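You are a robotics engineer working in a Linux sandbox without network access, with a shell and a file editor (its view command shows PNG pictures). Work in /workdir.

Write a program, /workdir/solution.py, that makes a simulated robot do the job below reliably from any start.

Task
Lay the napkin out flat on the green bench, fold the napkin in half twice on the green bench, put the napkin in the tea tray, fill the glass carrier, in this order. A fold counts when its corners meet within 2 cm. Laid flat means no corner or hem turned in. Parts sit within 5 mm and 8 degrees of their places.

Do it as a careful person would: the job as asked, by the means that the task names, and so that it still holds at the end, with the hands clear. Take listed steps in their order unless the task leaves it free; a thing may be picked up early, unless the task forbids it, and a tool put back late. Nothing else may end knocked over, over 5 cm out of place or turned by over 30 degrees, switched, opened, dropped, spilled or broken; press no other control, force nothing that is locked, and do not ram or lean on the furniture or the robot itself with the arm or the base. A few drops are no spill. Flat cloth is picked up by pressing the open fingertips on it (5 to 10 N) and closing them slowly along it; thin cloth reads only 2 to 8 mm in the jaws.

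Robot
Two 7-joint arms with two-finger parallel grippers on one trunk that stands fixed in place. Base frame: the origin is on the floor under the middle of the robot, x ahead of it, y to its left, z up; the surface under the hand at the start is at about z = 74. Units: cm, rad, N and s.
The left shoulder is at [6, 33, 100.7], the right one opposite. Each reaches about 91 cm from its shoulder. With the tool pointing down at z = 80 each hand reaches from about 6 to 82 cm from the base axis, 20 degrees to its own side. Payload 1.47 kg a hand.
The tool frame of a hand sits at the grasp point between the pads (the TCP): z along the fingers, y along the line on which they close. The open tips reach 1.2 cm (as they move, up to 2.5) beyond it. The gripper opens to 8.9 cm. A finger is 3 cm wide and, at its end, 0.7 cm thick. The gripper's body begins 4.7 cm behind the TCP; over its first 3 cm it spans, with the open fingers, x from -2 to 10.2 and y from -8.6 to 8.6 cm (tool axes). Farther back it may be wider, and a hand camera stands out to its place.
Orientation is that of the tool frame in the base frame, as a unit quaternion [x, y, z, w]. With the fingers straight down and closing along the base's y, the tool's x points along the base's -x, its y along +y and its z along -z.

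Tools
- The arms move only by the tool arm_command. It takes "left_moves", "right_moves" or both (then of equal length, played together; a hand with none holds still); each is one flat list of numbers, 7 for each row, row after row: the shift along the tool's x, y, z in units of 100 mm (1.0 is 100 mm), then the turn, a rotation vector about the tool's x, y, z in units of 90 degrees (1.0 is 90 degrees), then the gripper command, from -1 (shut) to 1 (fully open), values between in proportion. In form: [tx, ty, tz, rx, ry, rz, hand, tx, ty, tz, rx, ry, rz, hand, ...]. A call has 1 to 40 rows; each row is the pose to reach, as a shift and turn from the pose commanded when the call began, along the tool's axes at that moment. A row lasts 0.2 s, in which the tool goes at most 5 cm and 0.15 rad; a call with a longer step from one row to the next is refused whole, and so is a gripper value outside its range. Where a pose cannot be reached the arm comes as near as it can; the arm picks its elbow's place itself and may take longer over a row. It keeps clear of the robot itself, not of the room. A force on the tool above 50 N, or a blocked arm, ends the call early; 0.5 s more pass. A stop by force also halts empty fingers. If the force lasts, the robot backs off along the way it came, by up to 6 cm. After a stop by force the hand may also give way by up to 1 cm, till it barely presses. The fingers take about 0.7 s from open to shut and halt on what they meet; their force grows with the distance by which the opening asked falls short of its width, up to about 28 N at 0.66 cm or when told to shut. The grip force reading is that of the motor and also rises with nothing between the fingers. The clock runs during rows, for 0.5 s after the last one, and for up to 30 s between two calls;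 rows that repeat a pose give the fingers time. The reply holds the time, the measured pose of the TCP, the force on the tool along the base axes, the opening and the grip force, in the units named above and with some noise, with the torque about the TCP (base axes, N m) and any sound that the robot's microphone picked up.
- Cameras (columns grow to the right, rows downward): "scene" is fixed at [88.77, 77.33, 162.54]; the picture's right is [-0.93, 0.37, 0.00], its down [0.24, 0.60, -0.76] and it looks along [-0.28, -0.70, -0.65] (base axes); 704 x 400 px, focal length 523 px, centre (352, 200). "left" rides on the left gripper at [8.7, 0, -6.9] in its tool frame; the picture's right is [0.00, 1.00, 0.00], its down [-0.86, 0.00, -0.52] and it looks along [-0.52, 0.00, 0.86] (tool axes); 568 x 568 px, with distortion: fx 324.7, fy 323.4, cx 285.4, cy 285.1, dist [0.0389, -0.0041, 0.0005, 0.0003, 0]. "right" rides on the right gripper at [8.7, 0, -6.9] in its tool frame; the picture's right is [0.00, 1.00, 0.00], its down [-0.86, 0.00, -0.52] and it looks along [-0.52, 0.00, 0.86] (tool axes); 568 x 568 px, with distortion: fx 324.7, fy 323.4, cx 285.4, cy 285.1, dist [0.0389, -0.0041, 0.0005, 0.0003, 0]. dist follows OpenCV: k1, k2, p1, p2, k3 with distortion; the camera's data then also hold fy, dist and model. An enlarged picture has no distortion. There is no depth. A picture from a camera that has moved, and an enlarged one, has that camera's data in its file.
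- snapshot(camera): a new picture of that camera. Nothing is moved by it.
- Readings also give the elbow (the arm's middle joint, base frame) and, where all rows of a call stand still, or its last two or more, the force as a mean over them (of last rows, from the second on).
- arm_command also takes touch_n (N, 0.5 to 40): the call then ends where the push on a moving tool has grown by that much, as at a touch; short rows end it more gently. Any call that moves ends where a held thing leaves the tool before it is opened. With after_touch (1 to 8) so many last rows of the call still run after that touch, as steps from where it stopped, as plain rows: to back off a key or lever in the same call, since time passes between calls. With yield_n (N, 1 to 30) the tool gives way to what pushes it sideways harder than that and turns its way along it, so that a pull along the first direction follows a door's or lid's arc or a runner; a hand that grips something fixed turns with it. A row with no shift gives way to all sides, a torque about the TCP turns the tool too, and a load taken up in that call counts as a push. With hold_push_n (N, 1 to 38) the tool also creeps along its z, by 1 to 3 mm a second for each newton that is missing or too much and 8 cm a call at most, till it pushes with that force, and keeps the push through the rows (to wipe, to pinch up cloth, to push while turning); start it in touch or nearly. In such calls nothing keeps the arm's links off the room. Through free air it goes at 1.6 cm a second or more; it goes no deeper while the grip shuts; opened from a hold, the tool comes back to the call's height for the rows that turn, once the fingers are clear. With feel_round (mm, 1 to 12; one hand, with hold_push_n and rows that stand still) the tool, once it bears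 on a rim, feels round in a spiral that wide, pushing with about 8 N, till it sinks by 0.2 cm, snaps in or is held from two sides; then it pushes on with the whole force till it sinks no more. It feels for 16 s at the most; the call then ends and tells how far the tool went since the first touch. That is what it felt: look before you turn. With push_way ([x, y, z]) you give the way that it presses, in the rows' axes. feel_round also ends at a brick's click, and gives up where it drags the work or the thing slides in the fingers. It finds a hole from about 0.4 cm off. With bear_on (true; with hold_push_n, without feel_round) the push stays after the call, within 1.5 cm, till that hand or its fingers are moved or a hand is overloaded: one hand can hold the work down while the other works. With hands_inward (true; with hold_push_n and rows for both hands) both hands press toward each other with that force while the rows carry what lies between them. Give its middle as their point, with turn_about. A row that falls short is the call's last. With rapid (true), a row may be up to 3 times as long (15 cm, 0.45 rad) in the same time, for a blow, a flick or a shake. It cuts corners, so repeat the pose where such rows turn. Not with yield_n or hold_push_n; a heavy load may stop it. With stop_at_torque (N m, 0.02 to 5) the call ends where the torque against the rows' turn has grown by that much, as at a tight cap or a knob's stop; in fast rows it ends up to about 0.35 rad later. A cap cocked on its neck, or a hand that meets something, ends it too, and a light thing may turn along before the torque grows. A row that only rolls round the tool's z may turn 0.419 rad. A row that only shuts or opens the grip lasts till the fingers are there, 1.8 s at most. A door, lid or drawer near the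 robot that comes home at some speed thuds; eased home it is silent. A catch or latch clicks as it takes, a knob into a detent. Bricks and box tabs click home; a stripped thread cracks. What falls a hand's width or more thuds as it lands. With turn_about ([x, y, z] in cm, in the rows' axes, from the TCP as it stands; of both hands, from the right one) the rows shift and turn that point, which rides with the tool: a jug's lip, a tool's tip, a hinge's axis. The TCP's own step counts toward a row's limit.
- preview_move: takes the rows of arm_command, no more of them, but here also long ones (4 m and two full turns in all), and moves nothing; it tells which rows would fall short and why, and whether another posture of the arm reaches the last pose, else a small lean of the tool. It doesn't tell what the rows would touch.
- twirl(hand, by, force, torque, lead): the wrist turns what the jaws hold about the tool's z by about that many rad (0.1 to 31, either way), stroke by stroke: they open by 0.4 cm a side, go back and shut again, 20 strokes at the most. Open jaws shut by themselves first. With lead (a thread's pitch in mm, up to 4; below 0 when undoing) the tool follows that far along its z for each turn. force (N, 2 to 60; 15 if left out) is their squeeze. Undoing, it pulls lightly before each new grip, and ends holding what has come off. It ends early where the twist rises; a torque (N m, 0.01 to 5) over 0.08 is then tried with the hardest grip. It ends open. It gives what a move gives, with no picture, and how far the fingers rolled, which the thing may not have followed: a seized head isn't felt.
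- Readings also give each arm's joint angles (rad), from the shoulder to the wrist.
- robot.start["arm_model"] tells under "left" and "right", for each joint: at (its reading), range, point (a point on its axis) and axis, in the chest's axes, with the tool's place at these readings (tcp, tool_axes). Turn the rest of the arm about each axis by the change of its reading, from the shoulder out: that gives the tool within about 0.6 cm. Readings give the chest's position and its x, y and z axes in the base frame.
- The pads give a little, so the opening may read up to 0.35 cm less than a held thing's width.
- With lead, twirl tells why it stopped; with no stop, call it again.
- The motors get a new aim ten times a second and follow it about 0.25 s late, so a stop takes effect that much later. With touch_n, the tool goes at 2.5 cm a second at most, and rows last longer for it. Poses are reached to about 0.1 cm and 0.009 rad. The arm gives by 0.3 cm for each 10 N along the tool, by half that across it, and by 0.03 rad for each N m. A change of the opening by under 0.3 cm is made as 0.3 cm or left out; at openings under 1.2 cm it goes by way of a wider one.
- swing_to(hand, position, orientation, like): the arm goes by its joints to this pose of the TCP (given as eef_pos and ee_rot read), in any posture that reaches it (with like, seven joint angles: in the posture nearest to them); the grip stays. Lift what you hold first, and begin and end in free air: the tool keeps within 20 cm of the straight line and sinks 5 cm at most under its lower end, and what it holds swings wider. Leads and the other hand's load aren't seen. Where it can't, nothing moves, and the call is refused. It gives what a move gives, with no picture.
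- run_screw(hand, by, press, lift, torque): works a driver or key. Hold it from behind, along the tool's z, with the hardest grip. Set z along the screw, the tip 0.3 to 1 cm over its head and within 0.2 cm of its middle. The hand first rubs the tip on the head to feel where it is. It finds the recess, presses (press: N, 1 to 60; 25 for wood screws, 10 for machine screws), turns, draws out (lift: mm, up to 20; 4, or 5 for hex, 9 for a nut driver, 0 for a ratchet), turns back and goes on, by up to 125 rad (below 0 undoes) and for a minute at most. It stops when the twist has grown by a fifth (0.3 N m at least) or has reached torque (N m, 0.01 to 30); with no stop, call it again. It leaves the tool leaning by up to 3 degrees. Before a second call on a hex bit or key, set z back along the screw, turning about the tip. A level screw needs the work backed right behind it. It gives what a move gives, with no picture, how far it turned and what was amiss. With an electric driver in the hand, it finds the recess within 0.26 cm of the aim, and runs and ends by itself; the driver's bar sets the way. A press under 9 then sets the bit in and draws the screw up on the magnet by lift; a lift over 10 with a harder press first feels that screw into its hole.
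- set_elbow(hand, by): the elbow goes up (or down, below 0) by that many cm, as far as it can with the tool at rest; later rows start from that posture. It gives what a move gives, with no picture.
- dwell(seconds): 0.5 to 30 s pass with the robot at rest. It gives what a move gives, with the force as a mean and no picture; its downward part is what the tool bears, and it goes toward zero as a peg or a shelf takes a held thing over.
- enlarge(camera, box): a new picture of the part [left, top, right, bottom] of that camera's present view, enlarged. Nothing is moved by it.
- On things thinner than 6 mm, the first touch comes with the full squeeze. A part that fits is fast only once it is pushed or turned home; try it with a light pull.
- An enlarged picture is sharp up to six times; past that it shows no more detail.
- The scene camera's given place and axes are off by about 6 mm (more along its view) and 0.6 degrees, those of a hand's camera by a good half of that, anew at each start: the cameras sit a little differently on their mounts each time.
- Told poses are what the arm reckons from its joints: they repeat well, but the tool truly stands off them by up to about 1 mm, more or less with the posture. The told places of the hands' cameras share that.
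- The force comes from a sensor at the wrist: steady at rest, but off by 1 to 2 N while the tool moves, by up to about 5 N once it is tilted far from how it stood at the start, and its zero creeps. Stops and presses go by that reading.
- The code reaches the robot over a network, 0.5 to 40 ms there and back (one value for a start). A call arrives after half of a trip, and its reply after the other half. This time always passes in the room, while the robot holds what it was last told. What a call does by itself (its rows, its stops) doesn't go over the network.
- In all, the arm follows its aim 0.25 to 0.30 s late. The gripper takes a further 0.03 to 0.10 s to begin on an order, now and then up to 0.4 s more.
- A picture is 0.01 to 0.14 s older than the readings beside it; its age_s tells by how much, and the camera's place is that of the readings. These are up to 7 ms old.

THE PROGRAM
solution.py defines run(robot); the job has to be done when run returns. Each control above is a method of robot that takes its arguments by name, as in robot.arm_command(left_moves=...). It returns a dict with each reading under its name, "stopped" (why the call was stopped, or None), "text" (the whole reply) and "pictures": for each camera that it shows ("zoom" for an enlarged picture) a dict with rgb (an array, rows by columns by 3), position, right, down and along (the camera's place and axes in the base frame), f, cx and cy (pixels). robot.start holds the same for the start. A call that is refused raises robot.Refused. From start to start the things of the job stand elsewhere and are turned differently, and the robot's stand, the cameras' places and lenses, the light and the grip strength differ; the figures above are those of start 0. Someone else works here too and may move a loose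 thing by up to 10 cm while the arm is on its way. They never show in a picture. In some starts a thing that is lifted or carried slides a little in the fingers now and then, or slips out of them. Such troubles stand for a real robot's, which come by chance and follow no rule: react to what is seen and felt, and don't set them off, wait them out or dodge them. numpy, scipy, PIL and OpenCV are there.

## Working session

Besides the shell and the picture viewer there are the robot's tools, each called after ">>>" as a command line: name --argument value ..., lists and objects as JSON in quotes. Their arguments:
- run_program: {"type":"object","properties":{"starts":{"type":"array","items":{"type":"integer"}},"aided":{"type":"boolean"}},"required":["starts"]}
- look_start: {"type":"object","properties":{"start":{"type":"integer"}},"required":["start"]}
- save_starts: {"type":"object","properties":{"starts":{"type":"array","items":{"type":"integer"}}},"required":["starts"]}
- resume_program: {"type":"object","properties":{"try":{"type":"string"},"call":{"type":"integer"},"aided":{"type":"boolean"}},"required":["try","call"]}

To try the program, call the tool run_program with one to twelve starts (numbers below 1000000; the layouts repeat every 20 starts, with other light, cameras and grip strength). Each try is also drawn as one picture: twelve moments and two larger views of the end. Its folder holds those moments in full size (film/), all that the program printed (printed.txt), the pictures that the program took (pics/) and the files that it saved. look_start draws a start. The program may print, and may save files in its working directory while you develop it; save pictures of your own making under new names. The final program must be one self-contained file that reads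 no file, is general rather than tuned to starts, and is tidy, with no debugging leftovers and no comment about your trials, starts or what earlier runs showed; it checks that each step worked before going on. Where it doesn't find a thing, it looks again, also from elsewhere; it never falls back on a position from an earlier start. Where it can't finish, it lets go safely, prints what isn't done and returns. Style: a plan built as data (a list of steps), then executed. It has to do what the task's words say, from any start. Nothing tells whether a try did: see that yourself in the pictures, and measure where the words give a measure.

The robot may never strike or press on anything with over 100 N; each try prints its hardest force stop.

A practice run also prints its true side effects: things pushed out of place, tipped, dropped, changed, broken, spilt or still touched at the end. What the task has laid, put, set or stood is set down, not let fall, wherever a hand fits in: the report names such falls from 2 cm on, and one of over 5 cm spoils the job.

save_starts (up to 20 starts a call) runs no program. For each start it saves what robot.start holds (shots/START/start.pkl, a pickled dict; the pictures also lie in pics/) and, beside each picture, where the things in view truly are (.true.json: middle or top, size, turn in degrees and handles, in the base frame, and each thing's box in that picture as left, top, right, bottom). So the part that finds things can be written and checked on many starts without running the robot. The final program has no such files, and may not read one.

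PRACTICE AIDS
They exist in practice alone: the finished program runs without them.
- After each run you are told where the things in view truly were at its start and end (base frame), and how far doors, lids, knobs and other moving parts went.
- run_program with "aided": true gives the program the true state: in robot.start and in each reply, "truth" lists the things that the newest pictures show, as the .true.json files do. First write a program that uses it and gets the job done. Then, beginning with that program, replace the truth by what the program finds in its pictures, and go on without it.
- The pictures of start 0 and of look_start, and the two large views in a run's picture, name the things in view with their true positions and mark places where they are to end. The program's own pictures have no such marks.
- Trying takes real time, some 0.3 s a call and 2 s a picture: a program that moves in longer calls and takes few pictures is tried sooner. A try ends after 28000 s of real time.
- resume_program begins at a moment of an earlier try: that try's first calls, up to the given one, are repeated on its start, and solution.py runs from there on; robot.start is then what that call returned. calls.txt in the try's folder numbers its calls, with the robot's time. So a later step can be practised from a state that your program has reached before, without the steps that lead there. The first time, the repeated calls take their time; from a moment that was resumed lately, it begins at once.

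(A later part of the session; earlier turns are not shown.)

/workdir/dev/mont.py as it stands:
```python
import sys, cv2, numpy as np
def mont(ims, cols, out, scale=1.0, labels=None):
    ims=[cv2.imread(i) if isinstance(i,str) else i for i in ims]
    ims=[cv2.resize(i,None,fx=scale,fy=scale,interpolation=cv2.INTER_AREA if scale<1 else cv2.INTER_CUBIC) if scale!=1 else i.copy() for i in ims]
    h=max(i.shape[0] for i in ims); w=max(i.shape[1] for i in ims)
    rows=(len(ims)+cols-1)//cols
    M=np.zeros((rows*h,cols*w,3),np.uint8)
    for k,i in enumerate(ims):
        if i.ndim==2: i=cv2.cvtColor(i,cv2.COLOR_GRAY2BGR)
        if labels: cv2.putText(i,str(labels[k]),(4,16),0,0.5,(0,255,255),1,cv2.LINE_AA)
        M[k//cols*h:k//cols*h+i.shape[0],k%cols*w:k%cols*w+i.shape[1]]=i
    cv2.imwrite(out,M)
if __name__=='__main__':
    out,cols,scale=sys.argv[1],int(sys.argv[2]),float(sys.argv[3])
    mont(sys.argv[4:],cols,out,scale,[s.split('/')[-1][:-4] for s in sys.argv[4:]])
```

View /workdir/viz/a.png

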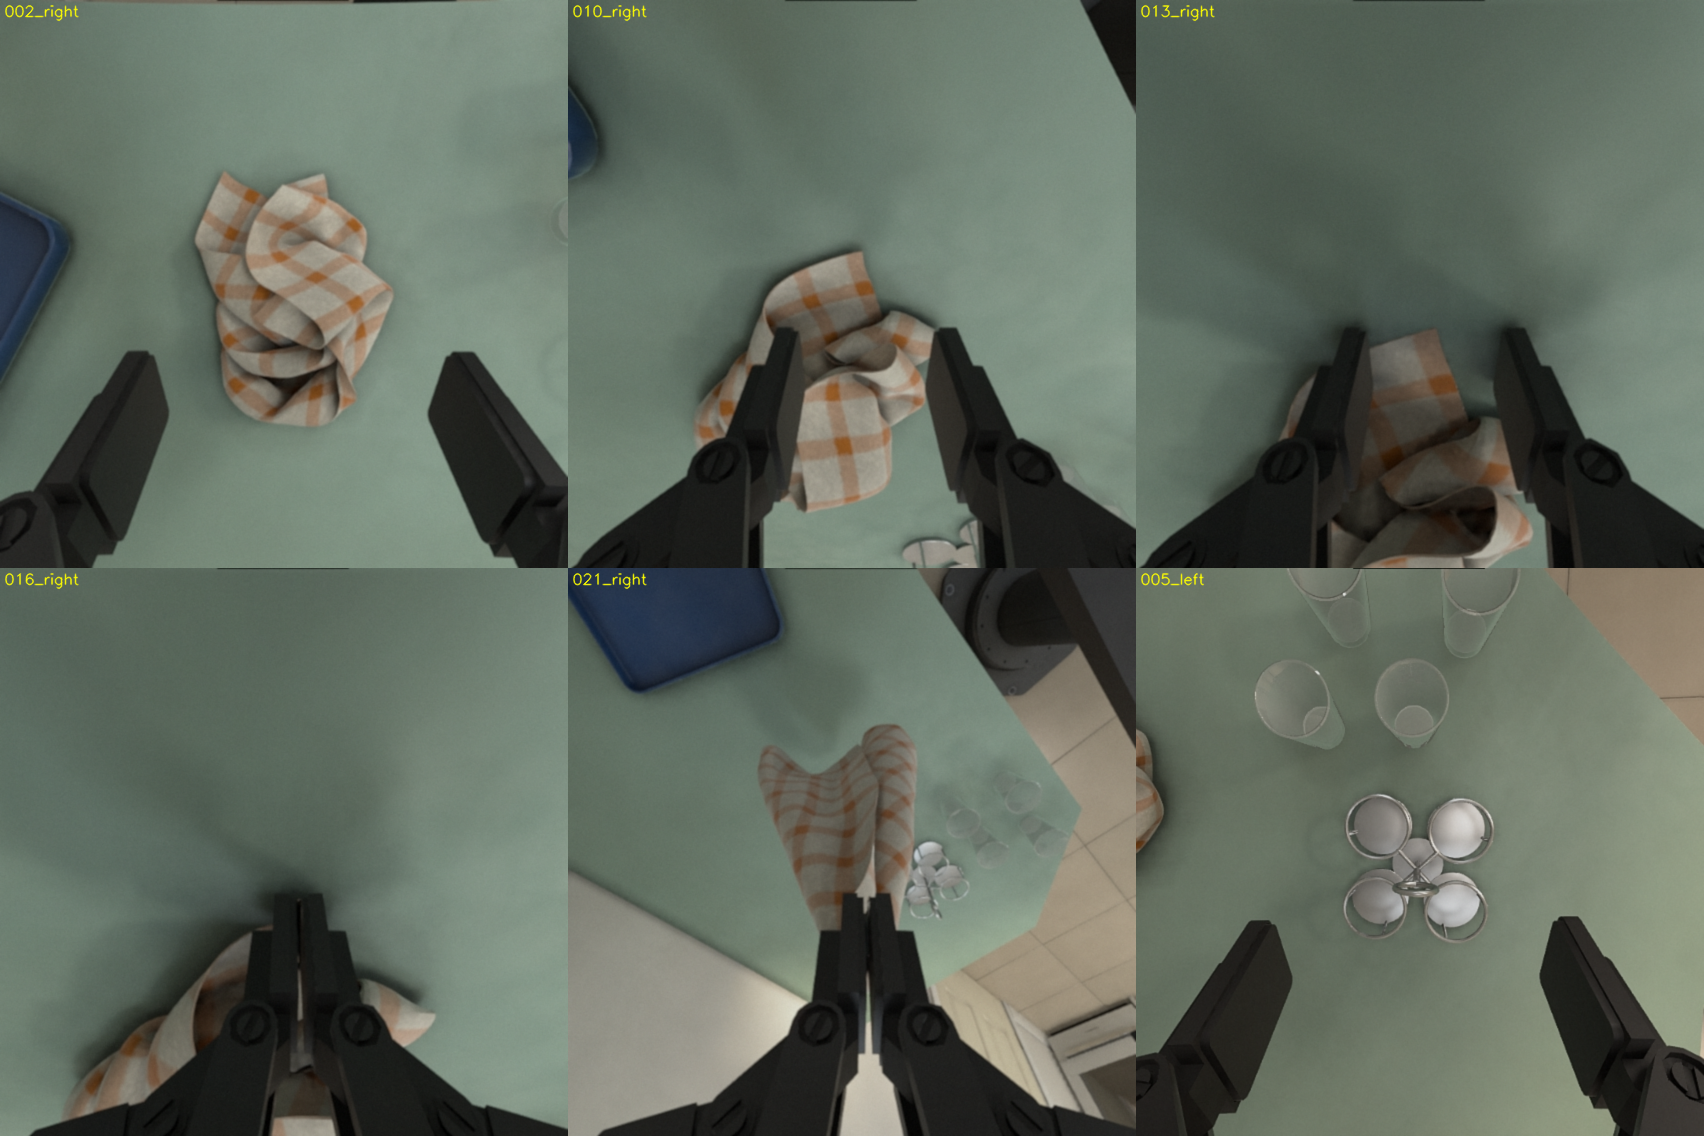

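View /workdir/runs/003_start0/pics/003_zoom.png

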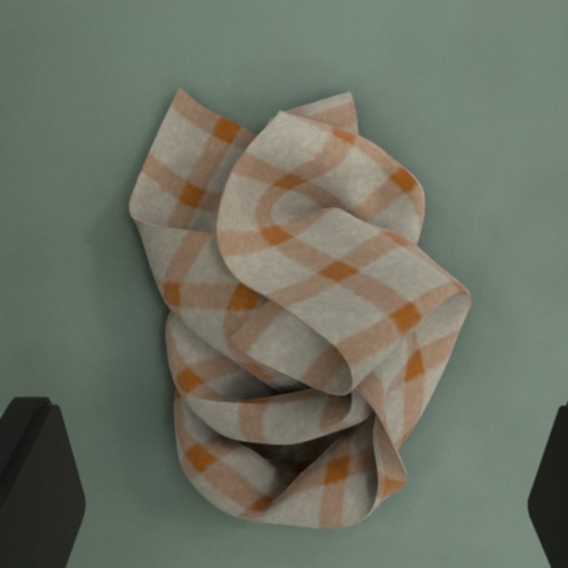

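View /workdir/runs/003_start0/pics/006_zoom.png

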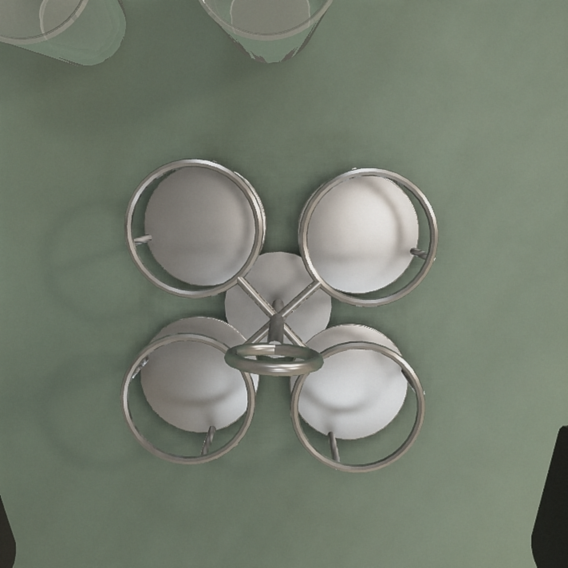

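View /workdir/runs/003_start0/film.png

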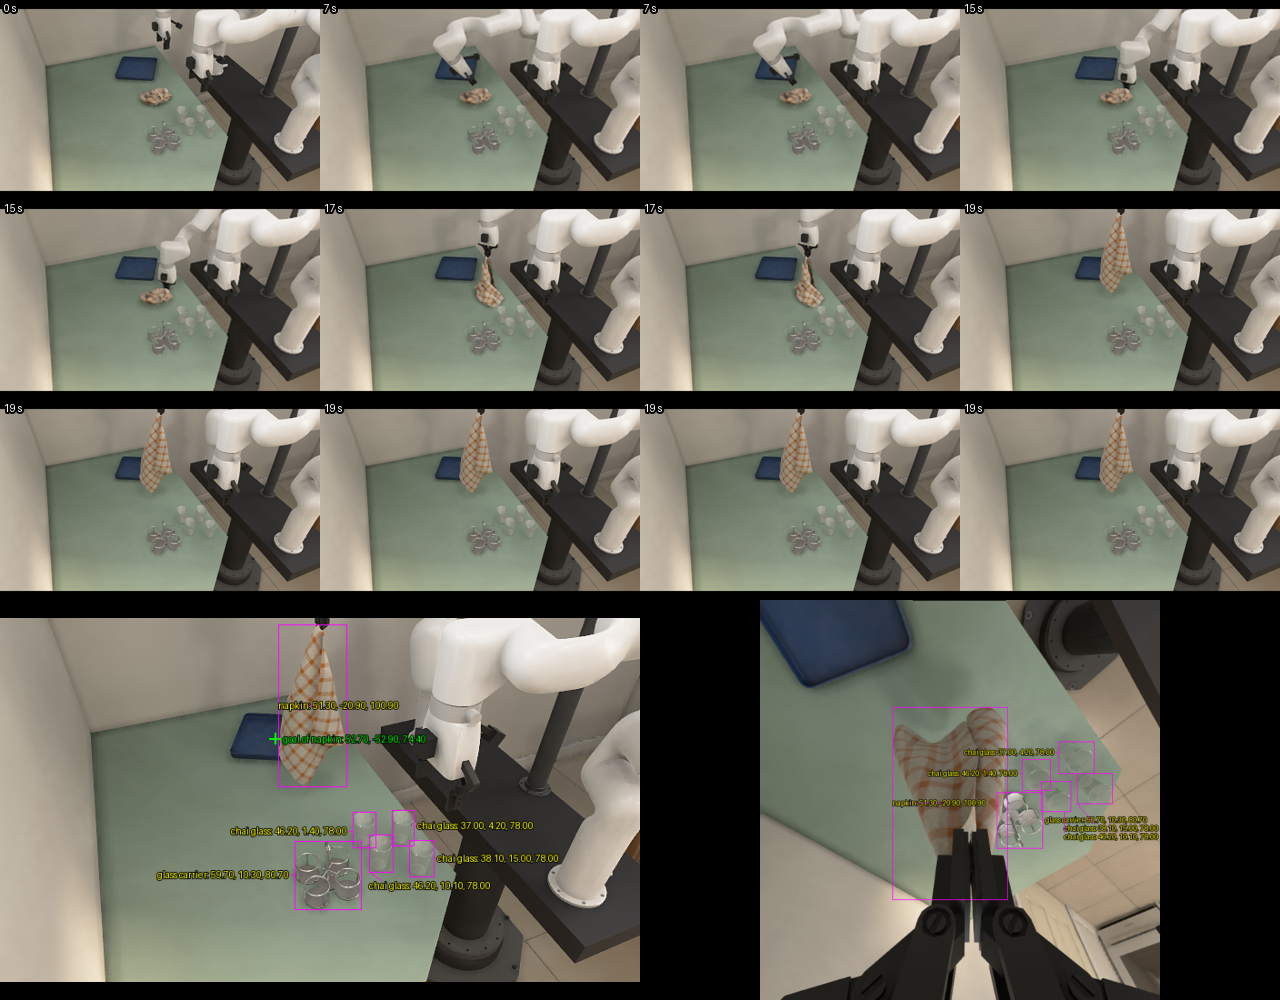

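```bash
cd /workdir; cat > dev/xlib.py <<'E'
import time, math, pickle
import numpy as np, cv2
from scipy.spatial.transform import Rotation as Rot
np.set_printoptions(precision=2,suppress=True,linewidth=200)
Z0=74.0
SH={'left':np.array([6,33,100.7]),'right':np.array([6,-33,100.7])}
DOWN=np.diag([-1.,1.,-1.])
def ori(yaw,lx=0.,ly=0.):
    return (Rot.from_rotvec([ly,-lx,0],degrees=True)*Rot.from_rotvec([0,0,yaw],degrees=True)).as_matrix()@DOWN
def U(a): return np.array([np.cos(np.radians(a)),np.sin(np.radians(a))])
def ang(v): return float(np.degrees(np.arctan2(v[1],v[0])))
def tiplen(w): return float(np.interp(w,[0,2,4.5,6,7.5,8.9],[2.55,2.55,2.4,2.15,1.75,1.2]))
def project(pic,P):
    d=np.asarray(P,float)-pic['position']; z=d@pic['along']; x=d@pic['right']/z; y=d@pic['down']/z
    if pic.get('dist') is not None:
        k1,k2,p1,p2,k3=pic['dist']; r2=x*x+y*y; f=1+r2*(k1+r2*(k2+r2*k3))
        x,y=x*f+2*p1*x*y+p2*(r2+2*x*x),y*f+p1*(r2+2*y*y)+2*p2*x*y
    return np.stack([x*pic['f']+pic['cx'],y*pic.get('fy',pic['f'])+pic['cy']],-1)
class X:
    """state of a hand: [x,y,z,yaw,lx,ly,width]"""
    def __init__(s,robot):
        s.r=robot; s.last=dict(robot.start); s.t0=time.time()
        s.w={h:(s.last[h+'_gripper_width'] if s.last[h+'_gripper_force']<8 else 0.) for h in SH}
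    def pos(s,h): return np.array(s.last[h+'_eef_pos'],float)
    def R(s,h): return Rot.from_quat(s.last[h+'_ee_rot']).as_matrix()
    def st(s,h):
        p,R=s.pos(h),s.R(h); z=R[:,2]; a=np.degrees(np.arccos(np.clip(-z[2],-1,1))); l=z[:2]/max(np.linalg.norm(z[:2]),1e-9)*a
        M=ori(0,*l).T@R; yaw=-ang(M[:2,0]); j7=np.degrees(s.last[h+'_joint angles'][6])
        est=ang(p-SH[h])+180+(j7 if h=='left' else -j7)
        yaw+=360*round((est-yaw)/360)
        return np.array([*p,yaw,*l,s.w[h]])
    def yaw(s,h,p,yaw):
        a=ang(np.array(p[:2])-SH[h][:2]); return a+(yaw-a)%360
    def nap(s):
        for t in s.last.get('truth') or []:
            if t['name']=='napkin': return t
    def cs(s): return np.array(s.nap()['own_corners'])
    def log(s,tag,hands=SH):
        l=s.last
        print(f"[{tag}] t={l['time_s']} real={time.time()-s.t0:.0f} {(l['stopped'] or '')[:70]}",*[f"| {h[0]} {s.st(h)[:6].round(1)} F{l[h+'_wrist_force']} w{l[h+'_gripper_width']}" for h in hands])
        t=s.nap()
        if t: print('     napkin',t.get('own_corners'),t.get('lies_open'),t.get('top_z'),{k:v for k,v in t.items() if k not in('name','centre','corners','own_corners','lies_open','top_z','box')})
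    def rows(s,h,sts):
        p0,R0=s.pos(h),s.R(h); out=[]
        for q in sts:
            out+=list(R0.T@(q[:3]-p0)/10)+list(Rot.from_matrix(R0.T@ori(*q[3:6])).as_rotvec()/(np.pi/2))+[np.clip(q[6]/4.45-1,-1,1)]
        return [float(v) for v in out]
    def play(s,tr,**kw):
        n=len(next(iter(tr.values()))); a=0
        while a<n:
            b=a+1
            while b<min(n,a+40) and all(np.abs(tr[h][b][3:6]-tr[h][a][3:6]).sum()<150 for h in tr): b+=1
            s.last=s.r.arm_command(**{h+'_moves':s.rows(h,tr[h][a:b]) for h in tr},**kw)
            for h in tr: s.w[h]=tr[h][b-1][6]
            if s.last['stopped']: break
            a=b
        return s.last
    def path(s,ways,step=4.5,astep=8.,**kw):
        if kw.get('rapid'): step,astep=step*2,astep*2.5
        hands=sorted({h for w in ways for h in w if h in SH})
        cur={h:s.st(h) for h in hands}; tr={h:[] for h in hands}
        for w in ways:
            nx={}; n=w.get('n',1)
            for h in hands:
                t=list(w.get(h,[])); t+=[None]*(7-len(t))
                nx[h]=np.array([c if v is None else v for c,v in zip(cur[h],t)],float); d=nx[h]-cur[h]
                n=max(n,math.ceil(np.linalg.norm(d[:3])/w.get('step',step)),math.ceil(np.linalg.norm(d[3:6])/astep))
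            for h in hands: tr[h]+=[cur[h]+(nx[h]-cur[h])*k/n for k in range(1,n+1)]
            cur=nx
        return s.play(tr,**kw)
    def go(s,h,*q,n=1,**kw): return s.path([{h:q,'n':n}],**kw)
    def snap(s,c):
        o=s.r.snapshot(camera=c); s.last={**s.last,**o}; return o['pictures'][c]
    def zoom(s,c,box):
        o=s.r.enlarge(camera=c,box=[int(b) for b in box]); s.last={**s.last,**o}; return o['pictures']['zoom']
    def view(s,h,c,yaw,pitch=15):
        l=-pitch*U(yaw); p=np.array(c,float)-ori(yaw,*l)@np.array([8.7,0,-6.9])
        return [*p,s.yaw(h,p,yaw),*l,8.9]
    def pinch(s,hs,force=6,n=8):
        for h in hs:
            q=s.st(h); s.go(h,None,None,Z0+tiplen(q[6])-1.0,step=0.5,touch_n=3)
        s.path([{**{h:[None]*6+[0.] for h in hs},'n':n}],hold_push_n=force)
N=None
E
cat > dev/e2.py <<'E'
def run(robot):
    x=X(robot); x.log('start')
    c=np.array(x.nap()['centre']); A=x.cs()[1]; ym=c[1]+2
    x.path([{'right':[A[0]+1,A[1]+.6,90,45,0,0,4],'left':[40,c[1]+32,112,90,0,0]},{'right':[N,N,77.5]}],rapid=True)
    x.pinch(['right']); x.log('pinched')
    x.path([{'right':[N,N,85]},{'right':[c[0],ym,110,90]},{'right':[70,ym,121,90,25,0]},{'n':3},{'right':[70,ym,118]},{'right':[50,ym,98,90,15,0],'step':3},{'right':[32,ym,79,90,0,0],'step':3},{'right':[29,ym,78]}])
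    x.snap('scene'); x.log('laid')
    x.go('left',*x.view('left',[52,ym+8,112],270,10),rapid=True); x.snap('left'); x.log('view')
    x.zoom('left',[84,0,484,400])
E
cat dev/xlib.py dev/e2.py > solution.py
```

```text
(no output)
```

>>> run_program --starts '[1,2,3,4,7,13]' --aided true

```text
start 1: the program ran to its end; ended at 27 s after 10 calls; force stops 0; side effects: napkin is still touched; picture: runs/004_start1/film.png
truly, at the start (base frame, cm): napkin middle [52.0, -15.0, 76.1], its own corners [[53.4, -13.5, 74.1], [42.5, -20.2, 74.6], [46.4, -12.5, 75.2], [53.2, -17.6, 78.9]], 17% lying open; green bench top [69.8, -14.8, 74.0], turned -90.0 degrees; tea tray top [53.5, -45.5, 74.4], turned -85.0 degrees; glass carrier middle [61.2, 14.4, 80.7], turned -88.0 degrees; chai glass middle [36.7, 6.4, 78.0], turned -109.0 degrees; chai glass middle [37.9, 19.6, 78.0], turned -96.0 degrees; chai glass middle [45.9, 8.9, 78.0], turned -102.0 degrees; chai glass middle [48.3, 19.3, 78.0], turned -81.0 degrees; tea tray middle [53.5, -45.5, 75.1], turned -85.0 degrees
truly, at the end (base frame, cm): napkin middle [46.3, -11.9, 75.1], its own corners [[52.0, -13.7, 74.1], [28.7, -13.7, 75.2], [55.7, -7.3, 74.2], [59.9, -10.1, 74.4]], 29% lying open; green bench top [69.8, -14.8, 74.0], turned -90.0 degrees; tea tray top [53.5, -45.5, 74.4], turned -85.0 degrees; glass carrier middle [61.2, 14.4, 80.7], turned -88.0 degrees; chai glass middle [36.7, 6.4, 78.0], turned -109.0 degrees; chai glass middle [37.9, 19.6, 78.0], turned -96.0 degrees; chai glass middle [45.9, 8.9, 78.0], turned -102.0 degrees; chai glass middle [48.3, 19.3, 78.0], turned -81.0 degrees; tea tray middle [53.5, -45.5, 75.1], turned -85.0 degrees
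[start] t=0.0 real=0  | l [49.1 21.  99.2  0.1  0.   0. ] F[0.0, 0.0, 0.0] w8.87 | r [ 42.4 -18.6 104.7 360.    0.1   0. ] F[0.0, 0.0, 0.0] w8.87
     napkin [[53.4, -13.5, 74.1], [42.5, -20.2, 74.6], [46.4, -12.5, 75.2], [53.2, -17.6, 78.9]] 0.17 81.2 {}
[pinched] t=15.1 real=44  | l [ 40.   17.1 112.   90.2   0.   -0.2] F[0.1, 0.1, -0.3] w8.87 | r [ 43.7 -19.5  76.6  45.3   0.3  -0.1] F[0.2, -0.2, 5.7] w0.21
     napkin [[53.4, -13.5, 74.1], [42.5, -19.7, 74.0], [46.3, -12.3, 75.2], [53.0, -17.6, 78.9]] 0.17 81.1 {}
[laid] t=24.0 real=86  | l [ 40.   17.1 112.   90.2  -0.1  -0.2] F[-0.2, -0.1, -0.1] w8.87 | r [ 28.9 -13.   77.8  89.8  -0.5   0.2] F[-0.2, 0.0, 0.2] w0.21
     napkin [[52.0, -13.7, 74.1], [28.7, -13.6, 75.2], [55.7, -7.3, 74.2], [59.9, -10.1, 74.4]] 0.29 77.7 {}
[view] t=27.4 real=97  | l [ 51.4 -10.7 104.  260.2  -0.    9.3] F[0.4, 0.3, 0.1] w8.87 | r [ 28.9 -13.1  77.8  89.8  -0.5   0.2] F[-0.3, 0.1, 0.0] w0.21
     napkin [[52.0, -13.7, 74.1], [28.7, -13.7, 75.2], [55.7, -7.3, 74.2], [59.9, -10.1, 74.4]] 0.29 77.7 {}

start 2: the program ran to its end; ended at 25 s after 10 calls; force stops 0; side effects: napkin is still touched; picture: runs/004_start2/film.png
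truly, at the start (base frame, cm): napkin middle [47.0, -15.0, 76.1], its own corners [[48.4, -13.5, 74.1], [37.5, -20.2, 74.6], [41.4, -12.5, 75.2], [48.2, -17.6, 78.9]], 17% lying open; green bench top [64.8, -14.8, 74.0], turned -90.0 degrees; tea tray top [45.1, -46.6, 74.4], turned -67.0 degrees; glass carrier middle [56.8, 14.6, 80.7], turned -85.0 degrees; chai glass middle [32.3, 6.2, 78.0], turned -96.0 degrees; chai glass middle [34.0, 17.1, 78.0], turned -95.0 degrees; chai glass middle [43.5, 7.2, 78.0], turned -101.0 degrees; chai glass middle [43.8, 18.7, 78.0], turned -74.0 degrees; tea tray middle [45.1, -46.6, 75.1], turned -67.0 degrees
truly, at the end (base frame, cm): napkin middle [46.4, -11.3, 75.1], its own corners [[53.7, -17.3, 74.1], [28.2, -13.5, 74.4], [55.4, -5.6, 74.1], [62.3, -9.8, 74.4]], 33% lying open; green bench top [64.8, -14.8, 74.0], turned -90.0 degrees; tea tray top [45.1, -46.6, 74.4], turned -67.0 degrees; glass carrier middle [56.8, 14.6, 80.7], turned -85.0 degrees; chai glass middle [32.3, 6.2, 78.0], turned -96.0 degrees; chai glass middle [34.0, 17.1, 78.0], turned -95.0 degrees; chai glass middle [43.5, 7.2, 78.0], turned -101.0 degrees; chai glass middle [43.8, 18.7, 78.0], turned -74.0 degrees; tea tray middle [45.1, -46.6, 75.1], turned -67.0 degrees
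[start] t=0.0 real=0  | l [ 44.2  13.9 103.7  -0.1  -0.   -0.1] F[0.0, 0.0, 0.0] w8.87 | r [ 42.3 -18.8 106.7 360.    0.1  -0.1] F[0.0, 0.0, 0.0] w8.87
     napkin [[48.4, -13.5, 74.1], [37.5, -20.2, 74.6], [41.4, -12.5, 75.2], [48.2, -17.6, 78.9]] 0.17 81.2 {}
[pinched] t=13.8 real=42  | l [ 40.   16.9 111.9  89.7   0.2   0.2] F[-0.2, -0.1, 0.0] w8.87 | r [ 38.6 -19.5  76.6  45.4   0.1   0.2] F[0.0, -0.4, 6.4] w0.2
     napkin [[48.4, -13.5, 74.1], [37.4, -19.6, 74.0], [41.2, -12.3, 75.2], [48.0, -17.5, 78.9]] 0.17 81.1 {}
[laid] t=22.1 real=82  | l [ 40.   16.9 111.9  89.7   0.2   0.2] F[-0.3, -0.2, 0.3] w8.87 | r [ 28.9 -13.   77.7  89.6  -0.2   0.1] F[0.2, 0.0, 0.0] w0.2
     napkin [[53.7, -17.3, 74.1], [28.2, -13.5, 74.4], [55.4, -5.6, 74.1], [62.3, -9.8, 74.4]] 0.33 77.4 {}
[view] t=25.5 real=94  | l [ 51.2 -10.8 104.  260.1   0.2   9.6] F[-0.1, 0.0, 0.5] w8.87 | r [ 28.9 -13.   77.8  89.6  -0.2   0.1] F[-0.1, 0.3, 0.1] w0.2
     napkin [[53.7, -17.3, 74.1], [28.2, -13.5, 74.4], [55.4, -5.6, 74.1], [62.3, -9.8, 74.4]] 0.33 77.4 {}

start 3: the program ran to its end; ended at 21 s after 10 calls; force stops 0; side effects: napkin is still touched; picture: runs/004_start3/film.png
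truly, at the start (base frame, cm): napkin middle [42.0, -20.0, 76.1], its own corners [[43.4, -18.5, 74.1], [32.5, -25.2, 74.6], [36.4, -17.5, 75.2], [43.2, -22.6, 78.9]], 17% lying open; green bench top [59.8, -19.8, 74.0], turned -90.0 degrees; tea tray top [42.1, -53.7, 74.4], turned -85.0 degrees; glass carrier middle [51.9, 7.2, 80.7], turned -85.0 degrees; chai glass middle [28.6, 3.1, 78.0], turned -90.0 degrees; chai glass middle [27.9, 12.5, 78.0], turned -59.0 degrees; chai glass middle [36.8, 4.6, 78.0], turned -101.0 degrees; chai glass middle [39.4, 14.5, 78.0], turned -96.0 degrees; tea tray middle [42.1, -53.7, 75.1], turned -85.0 degrees
truly, at the end (base frame, cm): napkin middle [47.8, -16.1, 74.9], its own corners [[48.0, -16.9, 74.1], [27.1, -19.1, 74.1], [58.9, -18.0, 74.7], [62.7, -16.2, 74.3]], 41% lying open; green bench top [59.8, -19.8, 74.0], turned -90.0 degrees; tea tray top [42.1, -53.7, 74.4], turned -85.0 degrees; glass carrier middle [51.9, 7.2, 80.7], turned -85.0 degrees; chai glass middle [28.6, 3.1, 78.0], turned -90.0 degrees; chai glass middle [27.9, 12.5, 78.0], turned -59.0 degrees; chai glass middle [36.8, 4.6, 78.0], turned -101.0 degrees; chai glass middle [39.4, 14.5, 78.0], turned -96.0 degrees; tea tray middle [42.1, -53.7, 75.1], turned -85.0 degrees
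[start] t=0.0 real=0  | l [ 50.    7.6 109.2   0.    0.    0. ] F[0.0, 0.0, 0.0] w8.89 | r [ 42.5 -26.9 109.5 360.1   0.1   0.1] F[0.0, 0.0, 0.0] w8.89
     napkin [[43.4, -18.5, 74.1], [32.5, -25.2, 74.6], [36.4, -17.5, 75.2], [43.2, -22.6, 78.9]] 0.17 81.2 {}
[pinched] t=8.8 real=26  | l [ 40.   12.  112.   89.7   0.    0.2] F[0.2, 0.0, 0.1] w8.89 | r [ 33.6 -24.5  76.6  45.2  -0.    0.6] F[-0.7, 0.1, 7.1] w0.16
     napkin [[43.4, -18.5, 74.1], [32.0, -24.7, 74.0], [36.3, -17.2, 75.2], [42.9, -22.5, 79.0]] 0.17 81.1 {}
[laid] t=17.3 real=72  | l [ 40.   12.  112.   89.7   0.    0.2] F[0.1, 0.4, -0.1] w8.89 | r [ 28.8 -18.1  77.7  90.2   0.2  -0.2] F[-0.2, 0.0, 0.0] w0.16
     napkin [[48.0, -16.9, 74.1], [27.1, -19.1, 74.1], [58.9, -18.0, 74.7], [62.7, -16.2, 74.3]] 0.41 76.9 {}
[view] t=20.8 real=83  | l [ 49.7 -12.  105.1 237.4   0.3   8.1] F[0.5, 0.0, -0.1] w8.89 | r [ 28.8 -18.1  77.7  90.2   0.2  -0.4] F[-0.2, 0.0, 0.4] w0.16
     napkin [[48.0, -16.9, 74.1], [27.1, -19.1, 74.1], [58.9, -18.0, 74.7], [62.7, -16.2, 74.3]] 0.41 76.9 {}

start 4: the program crashed; ended at 22 s after 7 calls; force stops 0; side effects: napkin is still touched; picture: runs/004_start4/film.png
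truly, at the start (base frame, cm): napkin middle [47.0, -25.0, 76.1], its own corners [[48.4, -23.6, 74.1], [37.5, -30.2, 74.6], [41.4, -22.6, 75.2], [48.2, -27.6, 78.9]], 17% lying open; green bench top [64.8, -24.8, 74.0], turned -90.0 degrees; tea tray top [48.7, -57.6, 74.4], turned -96.0 degrees; glass carrier middle [56.2, 4.8, 80.7], turned -124.0 degrees; chai glass middle [30.8, -2.6, 78.0], turned -102.0 degrees; chai glass middle [33.7, 9.2, 78.0], turned -56.0 degrees; chai glass middle [40.4, 0.6, 78.0], turned -94.0 degrees; chai glass middle [42.4, 9.8, 78.0], turned -95.0 degrees; tea tray middle [48.7, -57.6, 75.1], turned -96.0 degrees
truly, at the end (base frame, cm): napkin middle [48.4, -21.3, 74.9], its own corners [[46.7, -21.6, 74.1], [28.5, -24.0, 74.3], [59.2, -23.3, 76.2], [64.1, -23.2, 74.2]], 45% lying open; green bench top [64.8, -24.8, 74.0], turned -90.0 degrees; tea tray top [48.7, -57.6, 74.4], turned -96.0 degrees; glass carrier middle [56.2, 4.8, 80.7], turned -124.0 degrees; chai glass middle [30.8, -2.6, 78.0], turned -102.0 degrees; chai glass middle [33.7, 9.2, 78.0], turned -56.0 degrees; chai glass middle [40.4, 0.6, 78.0], turned -94.0 degrees; chai glass middle [42.4, 9.8, 78.0], turned -95.0 degrees; tea tray middle [48.7, -57.6, 75.1], turned -96.0 degrees
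[start] t=0.0 real=0  | l [ 39.    3.  106.7  -0.1   0.    0. ] F[0.0, 0.0, 0.0] w8.88 | r [ 44.8 -42.6  99.6   0.   -0.1   0. ] F[0.0, 0.0, 0.0] w8.88
     napkin [[48.4, -23.6, 74.1], [37.5, -30.2, 74.6], [41.4, -22.6, 75.2], [48.2, -27.6, 78.9]] 0.17 81.2 {}
[pinched] t=10.7 real=36  | l [ 40.    7.  112.   90.    0.1  -0.1] F[-0.1, 0.0, 0.3] w8.88 | r [ 38.6 -29.5  76.7  45.    0.    0. ] F[0.1, -0.3, 2.7] w0.55
     napkin [[48.4, -23.6, 74.1], [37.1, -28.9, 74.1], [41.3, -22.3, 75.2], [48.1, -27.5, 79.0]] 0.17 81.1 {}
[laid] t=19.2 real=75  | l [ 40.    7.1 112.   90.1   0.1  -0.1] F[-0.2, -0.7, 0.0] w8.88 | r [ 29.  -23.1  77.9  89.8   0.3   0.3] F[0.1, 0.0, 0.1] w0.21
     napkin [[46.8, -21.6, 74.1], [28.5, -24.0, 74.3], [59.2, -23.3, 76.2], [64.1, -23.2, 74.2]] 0.45 77.0 {}
Traceback (most recent call last):
  File "solution.py", line 91, in run
    x.go('left',*x.view('left',[52,ym+8,112],270,10),rapid=True); x.snap('left'); x.log('view')
    ~~~~^^^^^^^^^^^^^^^^^^^^^^^^^^^^^^^^^^^^^^^^^^^^^^^^^^^^^^^^
  File "solution.py", line 71, in go
    def go(s,h,*q,n=1,**kw): return s.path([{h:q,'n':n}],**kw)
                                    ~~~~~~^^^^^^^^^^^^^^^^^^^^
  File "solution.py", line 70, in path
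    return s.play(tr,**kw)
           ~~~~~~^^^^^^^^^
  File "solution.py", line 53, in play
    s.last=s.r.arm_command(**{h+'_moves':s.rows(h,tr[h][a:b]) for h in tr},**kw)
           ~~~~~~~~~~~~~~~^^^^^^^^^^^^^^^^^^^^^^^^^^^^^^^^^^^^^^^^^^^^^^^^^^^^^^
Refused: row 1 steps farther than a row can; nothing moved

start 7: the program crashed; ended at 18 s after 7 calls; force stops 0; side effects: napkin is still touched; picture: runs/004_start7/film.png
truly, at the start (base frame, cm): napkin middle [42.0, -30.0, 76.1], its own corners [[43.4, -28.6, 74.1], [32.5, -35.2, 74.6], [36.4, -27.6, 75.2], [43.2, -32.6, 78.9]], 17% lying open; green bench top [59.8, -29.8, 74.0], turned -90.0 degrees; tea tray top [42.1, -59.7, 74.4], turned -106.0 degrees; glass carrier middle [49.5, 2.2, 80.7], turned -99.0 degrees; chai glass middle [27.9, -7.4, 78.0], turned -107.0 degrees; chai glass middle [27.3, 3.4, 78.0], turned -85.0 degrees; chai glass middle [36.2, -7.3, 78.0], turned -96.0 degrees; chai glass middle [35.8, 3.0, 78.0], turned -87.0 degrees; tea tray middle [42.1, -59.7, 75.1], turned -106.0 degrees
truly, at the end (base frame, cm): napkin middle [48.7, -26.2, 74.9], its own corners [[52.0, -19.1, 74.1], [28.1, -28.5, 74.3], [58.6, -30.2, 75.3], [68.9, -31.3, 74.8]], 40% lying open; green bench top [59.8, -29.8, 74.0], turned -90.0 degrees; glass carrier middle [49.5, 2.2, 80.7], turned -99.0 degrees; chai glass middle [27.9, -7.4, 78.0], turned -107.0 degrees; chai glass middle [27.3, 3.4, 78.0], turned -85.0 degrees; chai glass middle [36.2, -7.3, 78.0], turned -96.0 degrees; chai glass middle [35.8, 3.0, 78.0], turned -87.0 degrees; tea tray middle [42.1, -59.7, 75.1], turned -106.0 degrees
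[start] t=0.0 real=0  | l [ 46.2   2.5 102.2   0.    0.1   0. ] F[0.0, 0.0, 0.0] w8.89 | r [ 42.4 -48.1 104.9   0.    0.    0. ] F[0.0, 0.0, 0.0] w8.89
     napkin [[43.4, -28.6, 74.1], [32.5, -35.2, 74.6], [36.4, -27.6, 75.2], [43.2, -32.6, 78.9]] 0.17 81.2 {}
[pinched] t=7.2 real=23  | l [ 40.    2.  112.   89.8   0.1   0.1] F[0.0, 0.1, -0.1] w8.89 | r [ 33.6 -34.6  76.6  44.9   0.3   0.1] F[-0.8, -0.4, 8.6] w0.16
     napkin [[43.4, -28.6, 74.1], [32.4, -34.9, 74.0], [36.2, -27.4, 75.2], [43.0, -32.6, 79.0]] 0.17 81.1 {}
[laid] t=15.8 real=71  | l [ 40.    2.  112.   89.8  -0.1   0.1] F[-0.3, 0.0, 0.0] w8.89 | r [ 28.9 -28.   77.8  90.2  -0.1  -0.2] F[0.5, -0.3, 0.4] w0.16
     napkin [[52.0, -19.1, 74.1], [28.1, -28.5, 74.3], [58.6, -30.2, 75.3], [68.9, -31.3, 74.8]] 0.4 76.9 {}
Traceback (most recent call last):
  File "solution.py", line 91, in run
    x.go('left',*x.view('left',[52,ym+8,112],270,10),rapid=True); x.snap('left'); x.log('view')
    ~~~~^^^^^^^^^^^^^^^^^^^^^^^^^^^^^^^^^^^^^^^^^^^^^^^^^^^^^^^^
  File "solution.py", line 71, in go
    def go(s,h,*q,n=1,**kw): return s.path([{h:q,'n':n}],**kw)
                                    ~~~~~~^^^^^^^^^^^^^^^^^^^^
  File "solution.py", line 70, in path
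    return s.play(tr,**kw)
           ~~~~~~^^^^^^^^^
  File "solution.py", line 53, in play
    s.last=s.r.arm_command(**{h+'_moves':s.rows(h,tr[h][a:b]) for h in tr},**kw)
           ~~~~~~~~~~~~~~~^^^^^^^^^^^^^^^^^^^^^^^^^^^^^^^^^^^^^^^^^^^^^^^^^^^^^^
Refused: row 1 steps farther than a row can; nothing moved

start 13: the program ran to its end; ended at 23 s after 10 calls; force stops 0; side effects: napkin is still touched; picture: runs/004_start13/film.png
truly, at the start (base frame, cm): napkin middle [42.0, -15.0, 76.1], its own corners [[43.4, -13.5, 74.1], [32.5, -20.2, 74.6], [36.4, -12.5, 75.2], [43.2, -17.6, 78.9]], 17% lying open; green bench top [59.8, -14.8, 74.0], turned -90.0 degrees; tea tray top [43.1, -46.6, 74.4], turned -99.0 degrees; glass carrier middle [52.6, 16.4, 80.7], turned -96.0 degrees; chai glass middle [28.5, 8.1, 78.0], turned -87.0 degrees; chai glass middle [29.8, 20.0, 78.0], turned -80.0 degrees; chai glass middle [38.3, 7.4, 78.0], turned -81.0 degrees; chai glass middle [38.8, 18.1, 78.0], turned -85.0 degrees; tea tray middle [43.1, -46.6, 75.1], turned -99.0 degrees
truly, at the end (base frame, cm): napkin middle [46.8, -9.9, 75.2], its own corners [[49.0, -3.4, 74.1], [28.2, -13.6, 74.2], [50.6, -13.8, 74.2], [64.3, -7.4, 74.8]], 33% lying open; green bench top [59.8, -14.8, 74.0], turned -90.0 degrees; tea tray top [43.1, -46.6, 74.4], turned -99.0 degrees; glass carrier middle [52.6, 16.4, 80.7], turned -96.0 degrees; chai glass middle [28.5, 8.1, 78.0], turned -87.0 degrees; chai glass middle [29.8, 20.0, 78.0], turned -80.0 degrees; chai glass middle [38.3, 7.4, 78.0], turned -81.0 degrees; chai glass middle [38.8, 18.1, 78.0], turned -85.0 degrees; tea tray middle [43.1, -46.6, 75.1], turned -99.0 degrees
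[start] t=0.0 real=0  | l [ 37.3  11.7 107.    0.    0.1  -0.1] F[0.0, 0.0, 0.0] w8.87 | r [ 40.5 -22.4 109.  360.    0.    0. ] F[0.0, 0.0, 0.0] w8.87
     napkin [[43.4, -13.5, 74.1], [32.5, -20.2, 74.6], [36.4, -12.5, 75.2], [43.2, -17.6, 78.9]] 0.17 81.2 {}
[pinched] t=10.6 real=29  | l [ 40.   17.  112.   89.8  -0.1   0.2] F[0.4, -0.1, 0.0] w8.87 | r [ 33.6 -19.5  76.6  44.9   0.1   0. ] F[0.1, 0.8, 5.4] w0.17
     napkin [[43.4, -13.5, 74.1], [32.5, -19.7, 74.0], [36.3, -12.3, 75.2], [43.0, -17.6, 78.9]] 0.17 81.1 {}
[laid] t=19.1 real=70  | l [ 40.   17.  112.   89.8  -0.1   0.2] F[0.2, 0.3, 0.1] w8.87 | r [ 28.8 -13.2  77.8  90.1  -0.1  -0.1] F[0.6, 0.2, -0.3] w0.17
     napkin [[49.0, -3.4, 74.1], [28.2, -13.6, 74.2], [50.6, -13.8, 74.2], [64.3, -7.4, 74.8]] 0.33 77.8 {}
[view] t=22.5 real=80  | l [ 51.3 -10.9 104.2 260.3   0.5   9.2] F[0.0, 0.1, -0.6] w8.87 | r [ 28.9 -13.2  77.8  90.2  -0.2  -0.2] F[0.3, 0.0, -0.1] w0.17
     napkin [[49.0, -3.4, 74.1], [28.2, -13.6, 74.2], [50.6, -13.8, 74.2], [64.3, -7.4, 74.8]] 0.33 77.8 {}
```

```bash
cd /workdir; ls runs
```

```text
002_start0
003_start0
004_start1
004_start13
004_start2
004_start3
004_start4
004_start7
```

```bash
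cd /workdir; python3 - <<'E'
import sys,glob; sys.path.insert(0,'dev')
from mont import mont
L=[]
for s in (1,2,3,13):
    L+=sorted(glob.glob(f'runs/004_start{s}/pics/*zoom.png'))
L+=['runs/004_start1/pics/'+f for f in sorted(__import__('os').listdir('runs/004_start1/pics')) if f.endswith('left.png')][-1:]
L+=sorted(glob.glob('runs/004_start7/pics/*scene.png'))[-1:]
mont(L,3,'viz/a.png',0.9,L)
E
cat runs/004_start1/calls.txt
```

```text
1 2.2 s arm_command
2 5.5 s arm_command
3 6.9 s arm_command
4 15.1 s arm_command
5 24.0 s arm_command
6 24.1 s snapshot
7 26.2 s arm_command
8 27.4 s arm_command
9 27.4 s snapshot
10 27.4 s enlarge
```

View /workdir/viz/a.png

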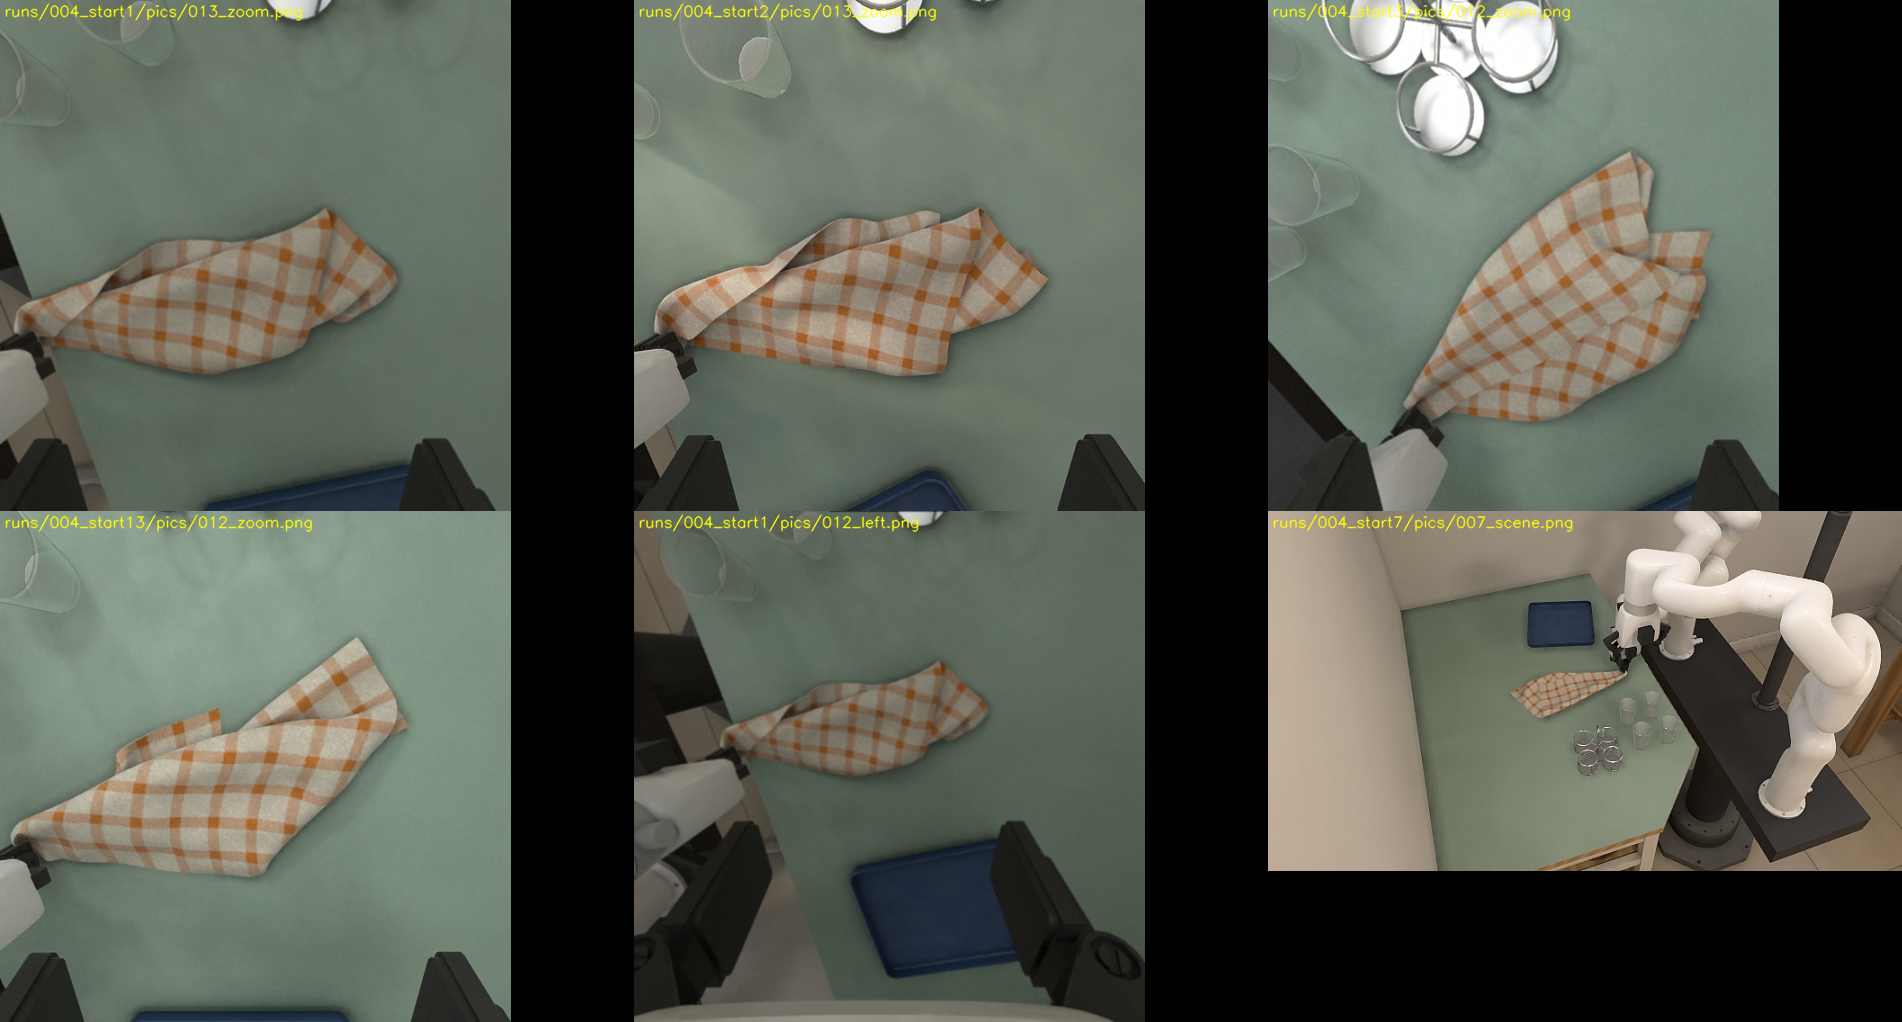

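```bash
cd /workdir; python3 - <<'E'
s=open('dev/xlib.py').read()
s=s.replace('''        print(f"[{tag}]''','''        P(f"[{tag}]''').replace("if t: print('     napkin'","if t: P('     napkin'")
s=s.replace("class X:","def P(*a):\n    with open('log.txt','a') as f: print(*a,file=f)\nclass X:")
s=s.replace('''    def pinch(s,hs,force=6,n=8):
        for h in hs:
            q=s.st(h); s.go(h,None,None,Z0+tiplen(q[6])-1.0,step=0.5,touch_n=3)
        s.path([{**{h:[None]*6+[0.] for h in hs},'n':n}],hold_push_n=force)
''','''    def zt(s,q,w=None):
        R=ori(*q[3:6]); w=q[6] if w is None else w
        return Z0-R[2,2]*tiplen(w)+abs(R[2,0])*1.0+abs(R[2,1])*(w/2+0.5)
    def pinch(s,hs,deep=0.15,n=6):
        q={h:s.st(h) for h in hs}
        s.path([{**{h:[N,N,s.zt(q[h])+0.6] for h in hs}},{**{h:[N,N,s.zt(q[h])-deep] for h in hs},'n':2}]); s.log('pressed')
        s.path([{**{h:[N,N,s.pos(h)[2]+s.zt(q[h],0)-s.zt(q[h]),N,N,N,0.] for h in hs},'n':n}])
    def top(s,c,h='right',yaw=180,zoom=True,H=45):
        s.go(h,*s.view(h,[c[0],c[1],Z0+H],yaw),rapid=True); p=s.snap(h); s.log('top')
        if zoom: s.zoom(h,[104,20,464,380])
''')
open('dev/xlib.py','w').write(s)
E
cat > dev/e3.py <<'E'
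def run(robot):
    x=X(robot); x.log('start')
    B=x.cs()[0]; ym=-13
    x.path([{'left':[B[0]-1.0,B[1]-0.3,90,0,0,0,3.5]},{'left':[N,N,79]}],rapid=True)
    x.snap('left')
    x.pinch(['left']); x.log('pinched'); x.snap('left')
    x.path([{'left':[N,N,92],'right':[N,N,92]},{'left':[50,ym+12,110,90],'right':[50,ym-12,110,90]}]); x.log('up'); x.snap('scene')
    x.path([{'left':[50,ym+22],'right':[50,ym-22]}],step=1,touch_n=2); x.log('taut'); x.snap('scene'); x.snap('left'); x.snap('right')
    x.go('right',N,N,N,270); x.log('turn'); x.snap('scene'); x.snap('left'); x.snap('right')
    yl,yr=x.pos('left')[1]-.3,x.pos('right')[1]+.3
    def both(xx,z,lx,w=N,**k): return {'left':[xx,yl,z,N,lx,0,w],'right':[xx,yr,z,N,lx,0,w],**k}
    x.path([both(66,108,30),{'n':3},both(66,104.5,30),both(58,102,30,step=2.5),both(45,90,30,step=2.5),both(33,77.6,30,step=2.5),both(31,77.3,30,step=1)]); x.log('laid'); x.snap('scene')
    x.path([both(N,N,N,2.5,n=3),both(28.5,79,30,step=1),both(27,92,10)]); x.log('released'); x.snap('scene')
    x.go('left',40,20,105,rapid=True)
    x.top([48,ym])
E
cat dev/xlib.py dev/e3.py > solution.py
```

```text
(no output)
```

>>> resume_program --try "runs/004_start13" --call 10 --aided true

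```text
start 13: the program crashed; ended at 53 s after 21 calls; force stops 0; side effects: none; picture: runs/005_start13/film.png
truly, at the start (base frame, cm): napkin middle [42.0, -15.0, 76.1], its own corners [[43.4, -13.5, 74.1], [32.5, -20.2, 74.6], [36.4, -12.5, 75.2], [43.2, -17.6, 78.9]], 17% lying open; green bench top [59.8, -14.8, 74.0], turned -90.0 degrees; tea tray top [43.1, -46.6, 74.4], turned -99.0 degrees; glass carrier middle [52.6, 16.4, 80.7], turned -96.0 degrees; chai glass middle [28.5, 8.1, 78.0], turned -87.0 degrees; chai glass middle [29.8, 20.0, 78.0], turned -80.0 degrees; chai glass middle [38.3, 7.4, 78.0], turned -81.0 degrees; chai glass middle [38.8, 18.1, 78.0], turned -85.0 degrees; tea tray middle [43.1, -46.6, 75.1], turned -99.0 degrees
truly, at the end (base frame, cm): napkin middle [49.2, -30.7, 77.2], its own corners [[46.8, -29.6, 74.4], [52.7, -24.2, 74.7], [46.8, -36.6, 74.5], [47.9, -27.0, 74.8]], 15% lying open; green bench top [59.8, -14.8, 74.0], turned -90.0 degrees; tea tray top [43.1, -46.6, 74.4], turned -99.0 degrees; glass carrier middle [52.6, 16.4, 80.7], turned -96.0 degrees; chai glass middle [28.5, 8.1, 78.0], turned -87.0 degrees; chai glass middle [29.8, 20.0, 78.0], turned -80.0 degrees; chai glass middle [38.3, 7.4, 78.0], turned -81.0 degrees; chai glass middle [38.8, 18.1, 78.0], turned -85.0 degrees; tea tray middle [43.1, -46.6, 75.1], turned -99.0 degrees
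Traceback (most recent call last):
  File "solution.py", line 104, in run
    x.path([both(N,N,N,2.5,n=3),both(28.5,79,30,step=1),both(27,92,10)]); x.log('released'); x.snap('scene')
    ~~~~~~^^^^^^^^^^^^^^^^^^^^^^^^^^^^^^^^^^^^^^^^^^^^^^^^^^^^^^^^^^^^^^
  File "solution.py", line 72, in path
    return s.play(tr,**kw)
           ~~~~~~^^^^^^^^^
  File "solution.py", line 55, in play
    s.last=s.r.arm_command(**{h+'_moves':s.rows(h,tr[h][a:b]) for h in tr},**kw)
           ~~~~~~~~~~~~~~~^^^^^^^^^^^^^^^^^^^^^^^^^^^^^^^^^^^^^^^^^^^^^^^^^^^^^^
Refused: row 1 steps farther than a row can; nothing moved
```

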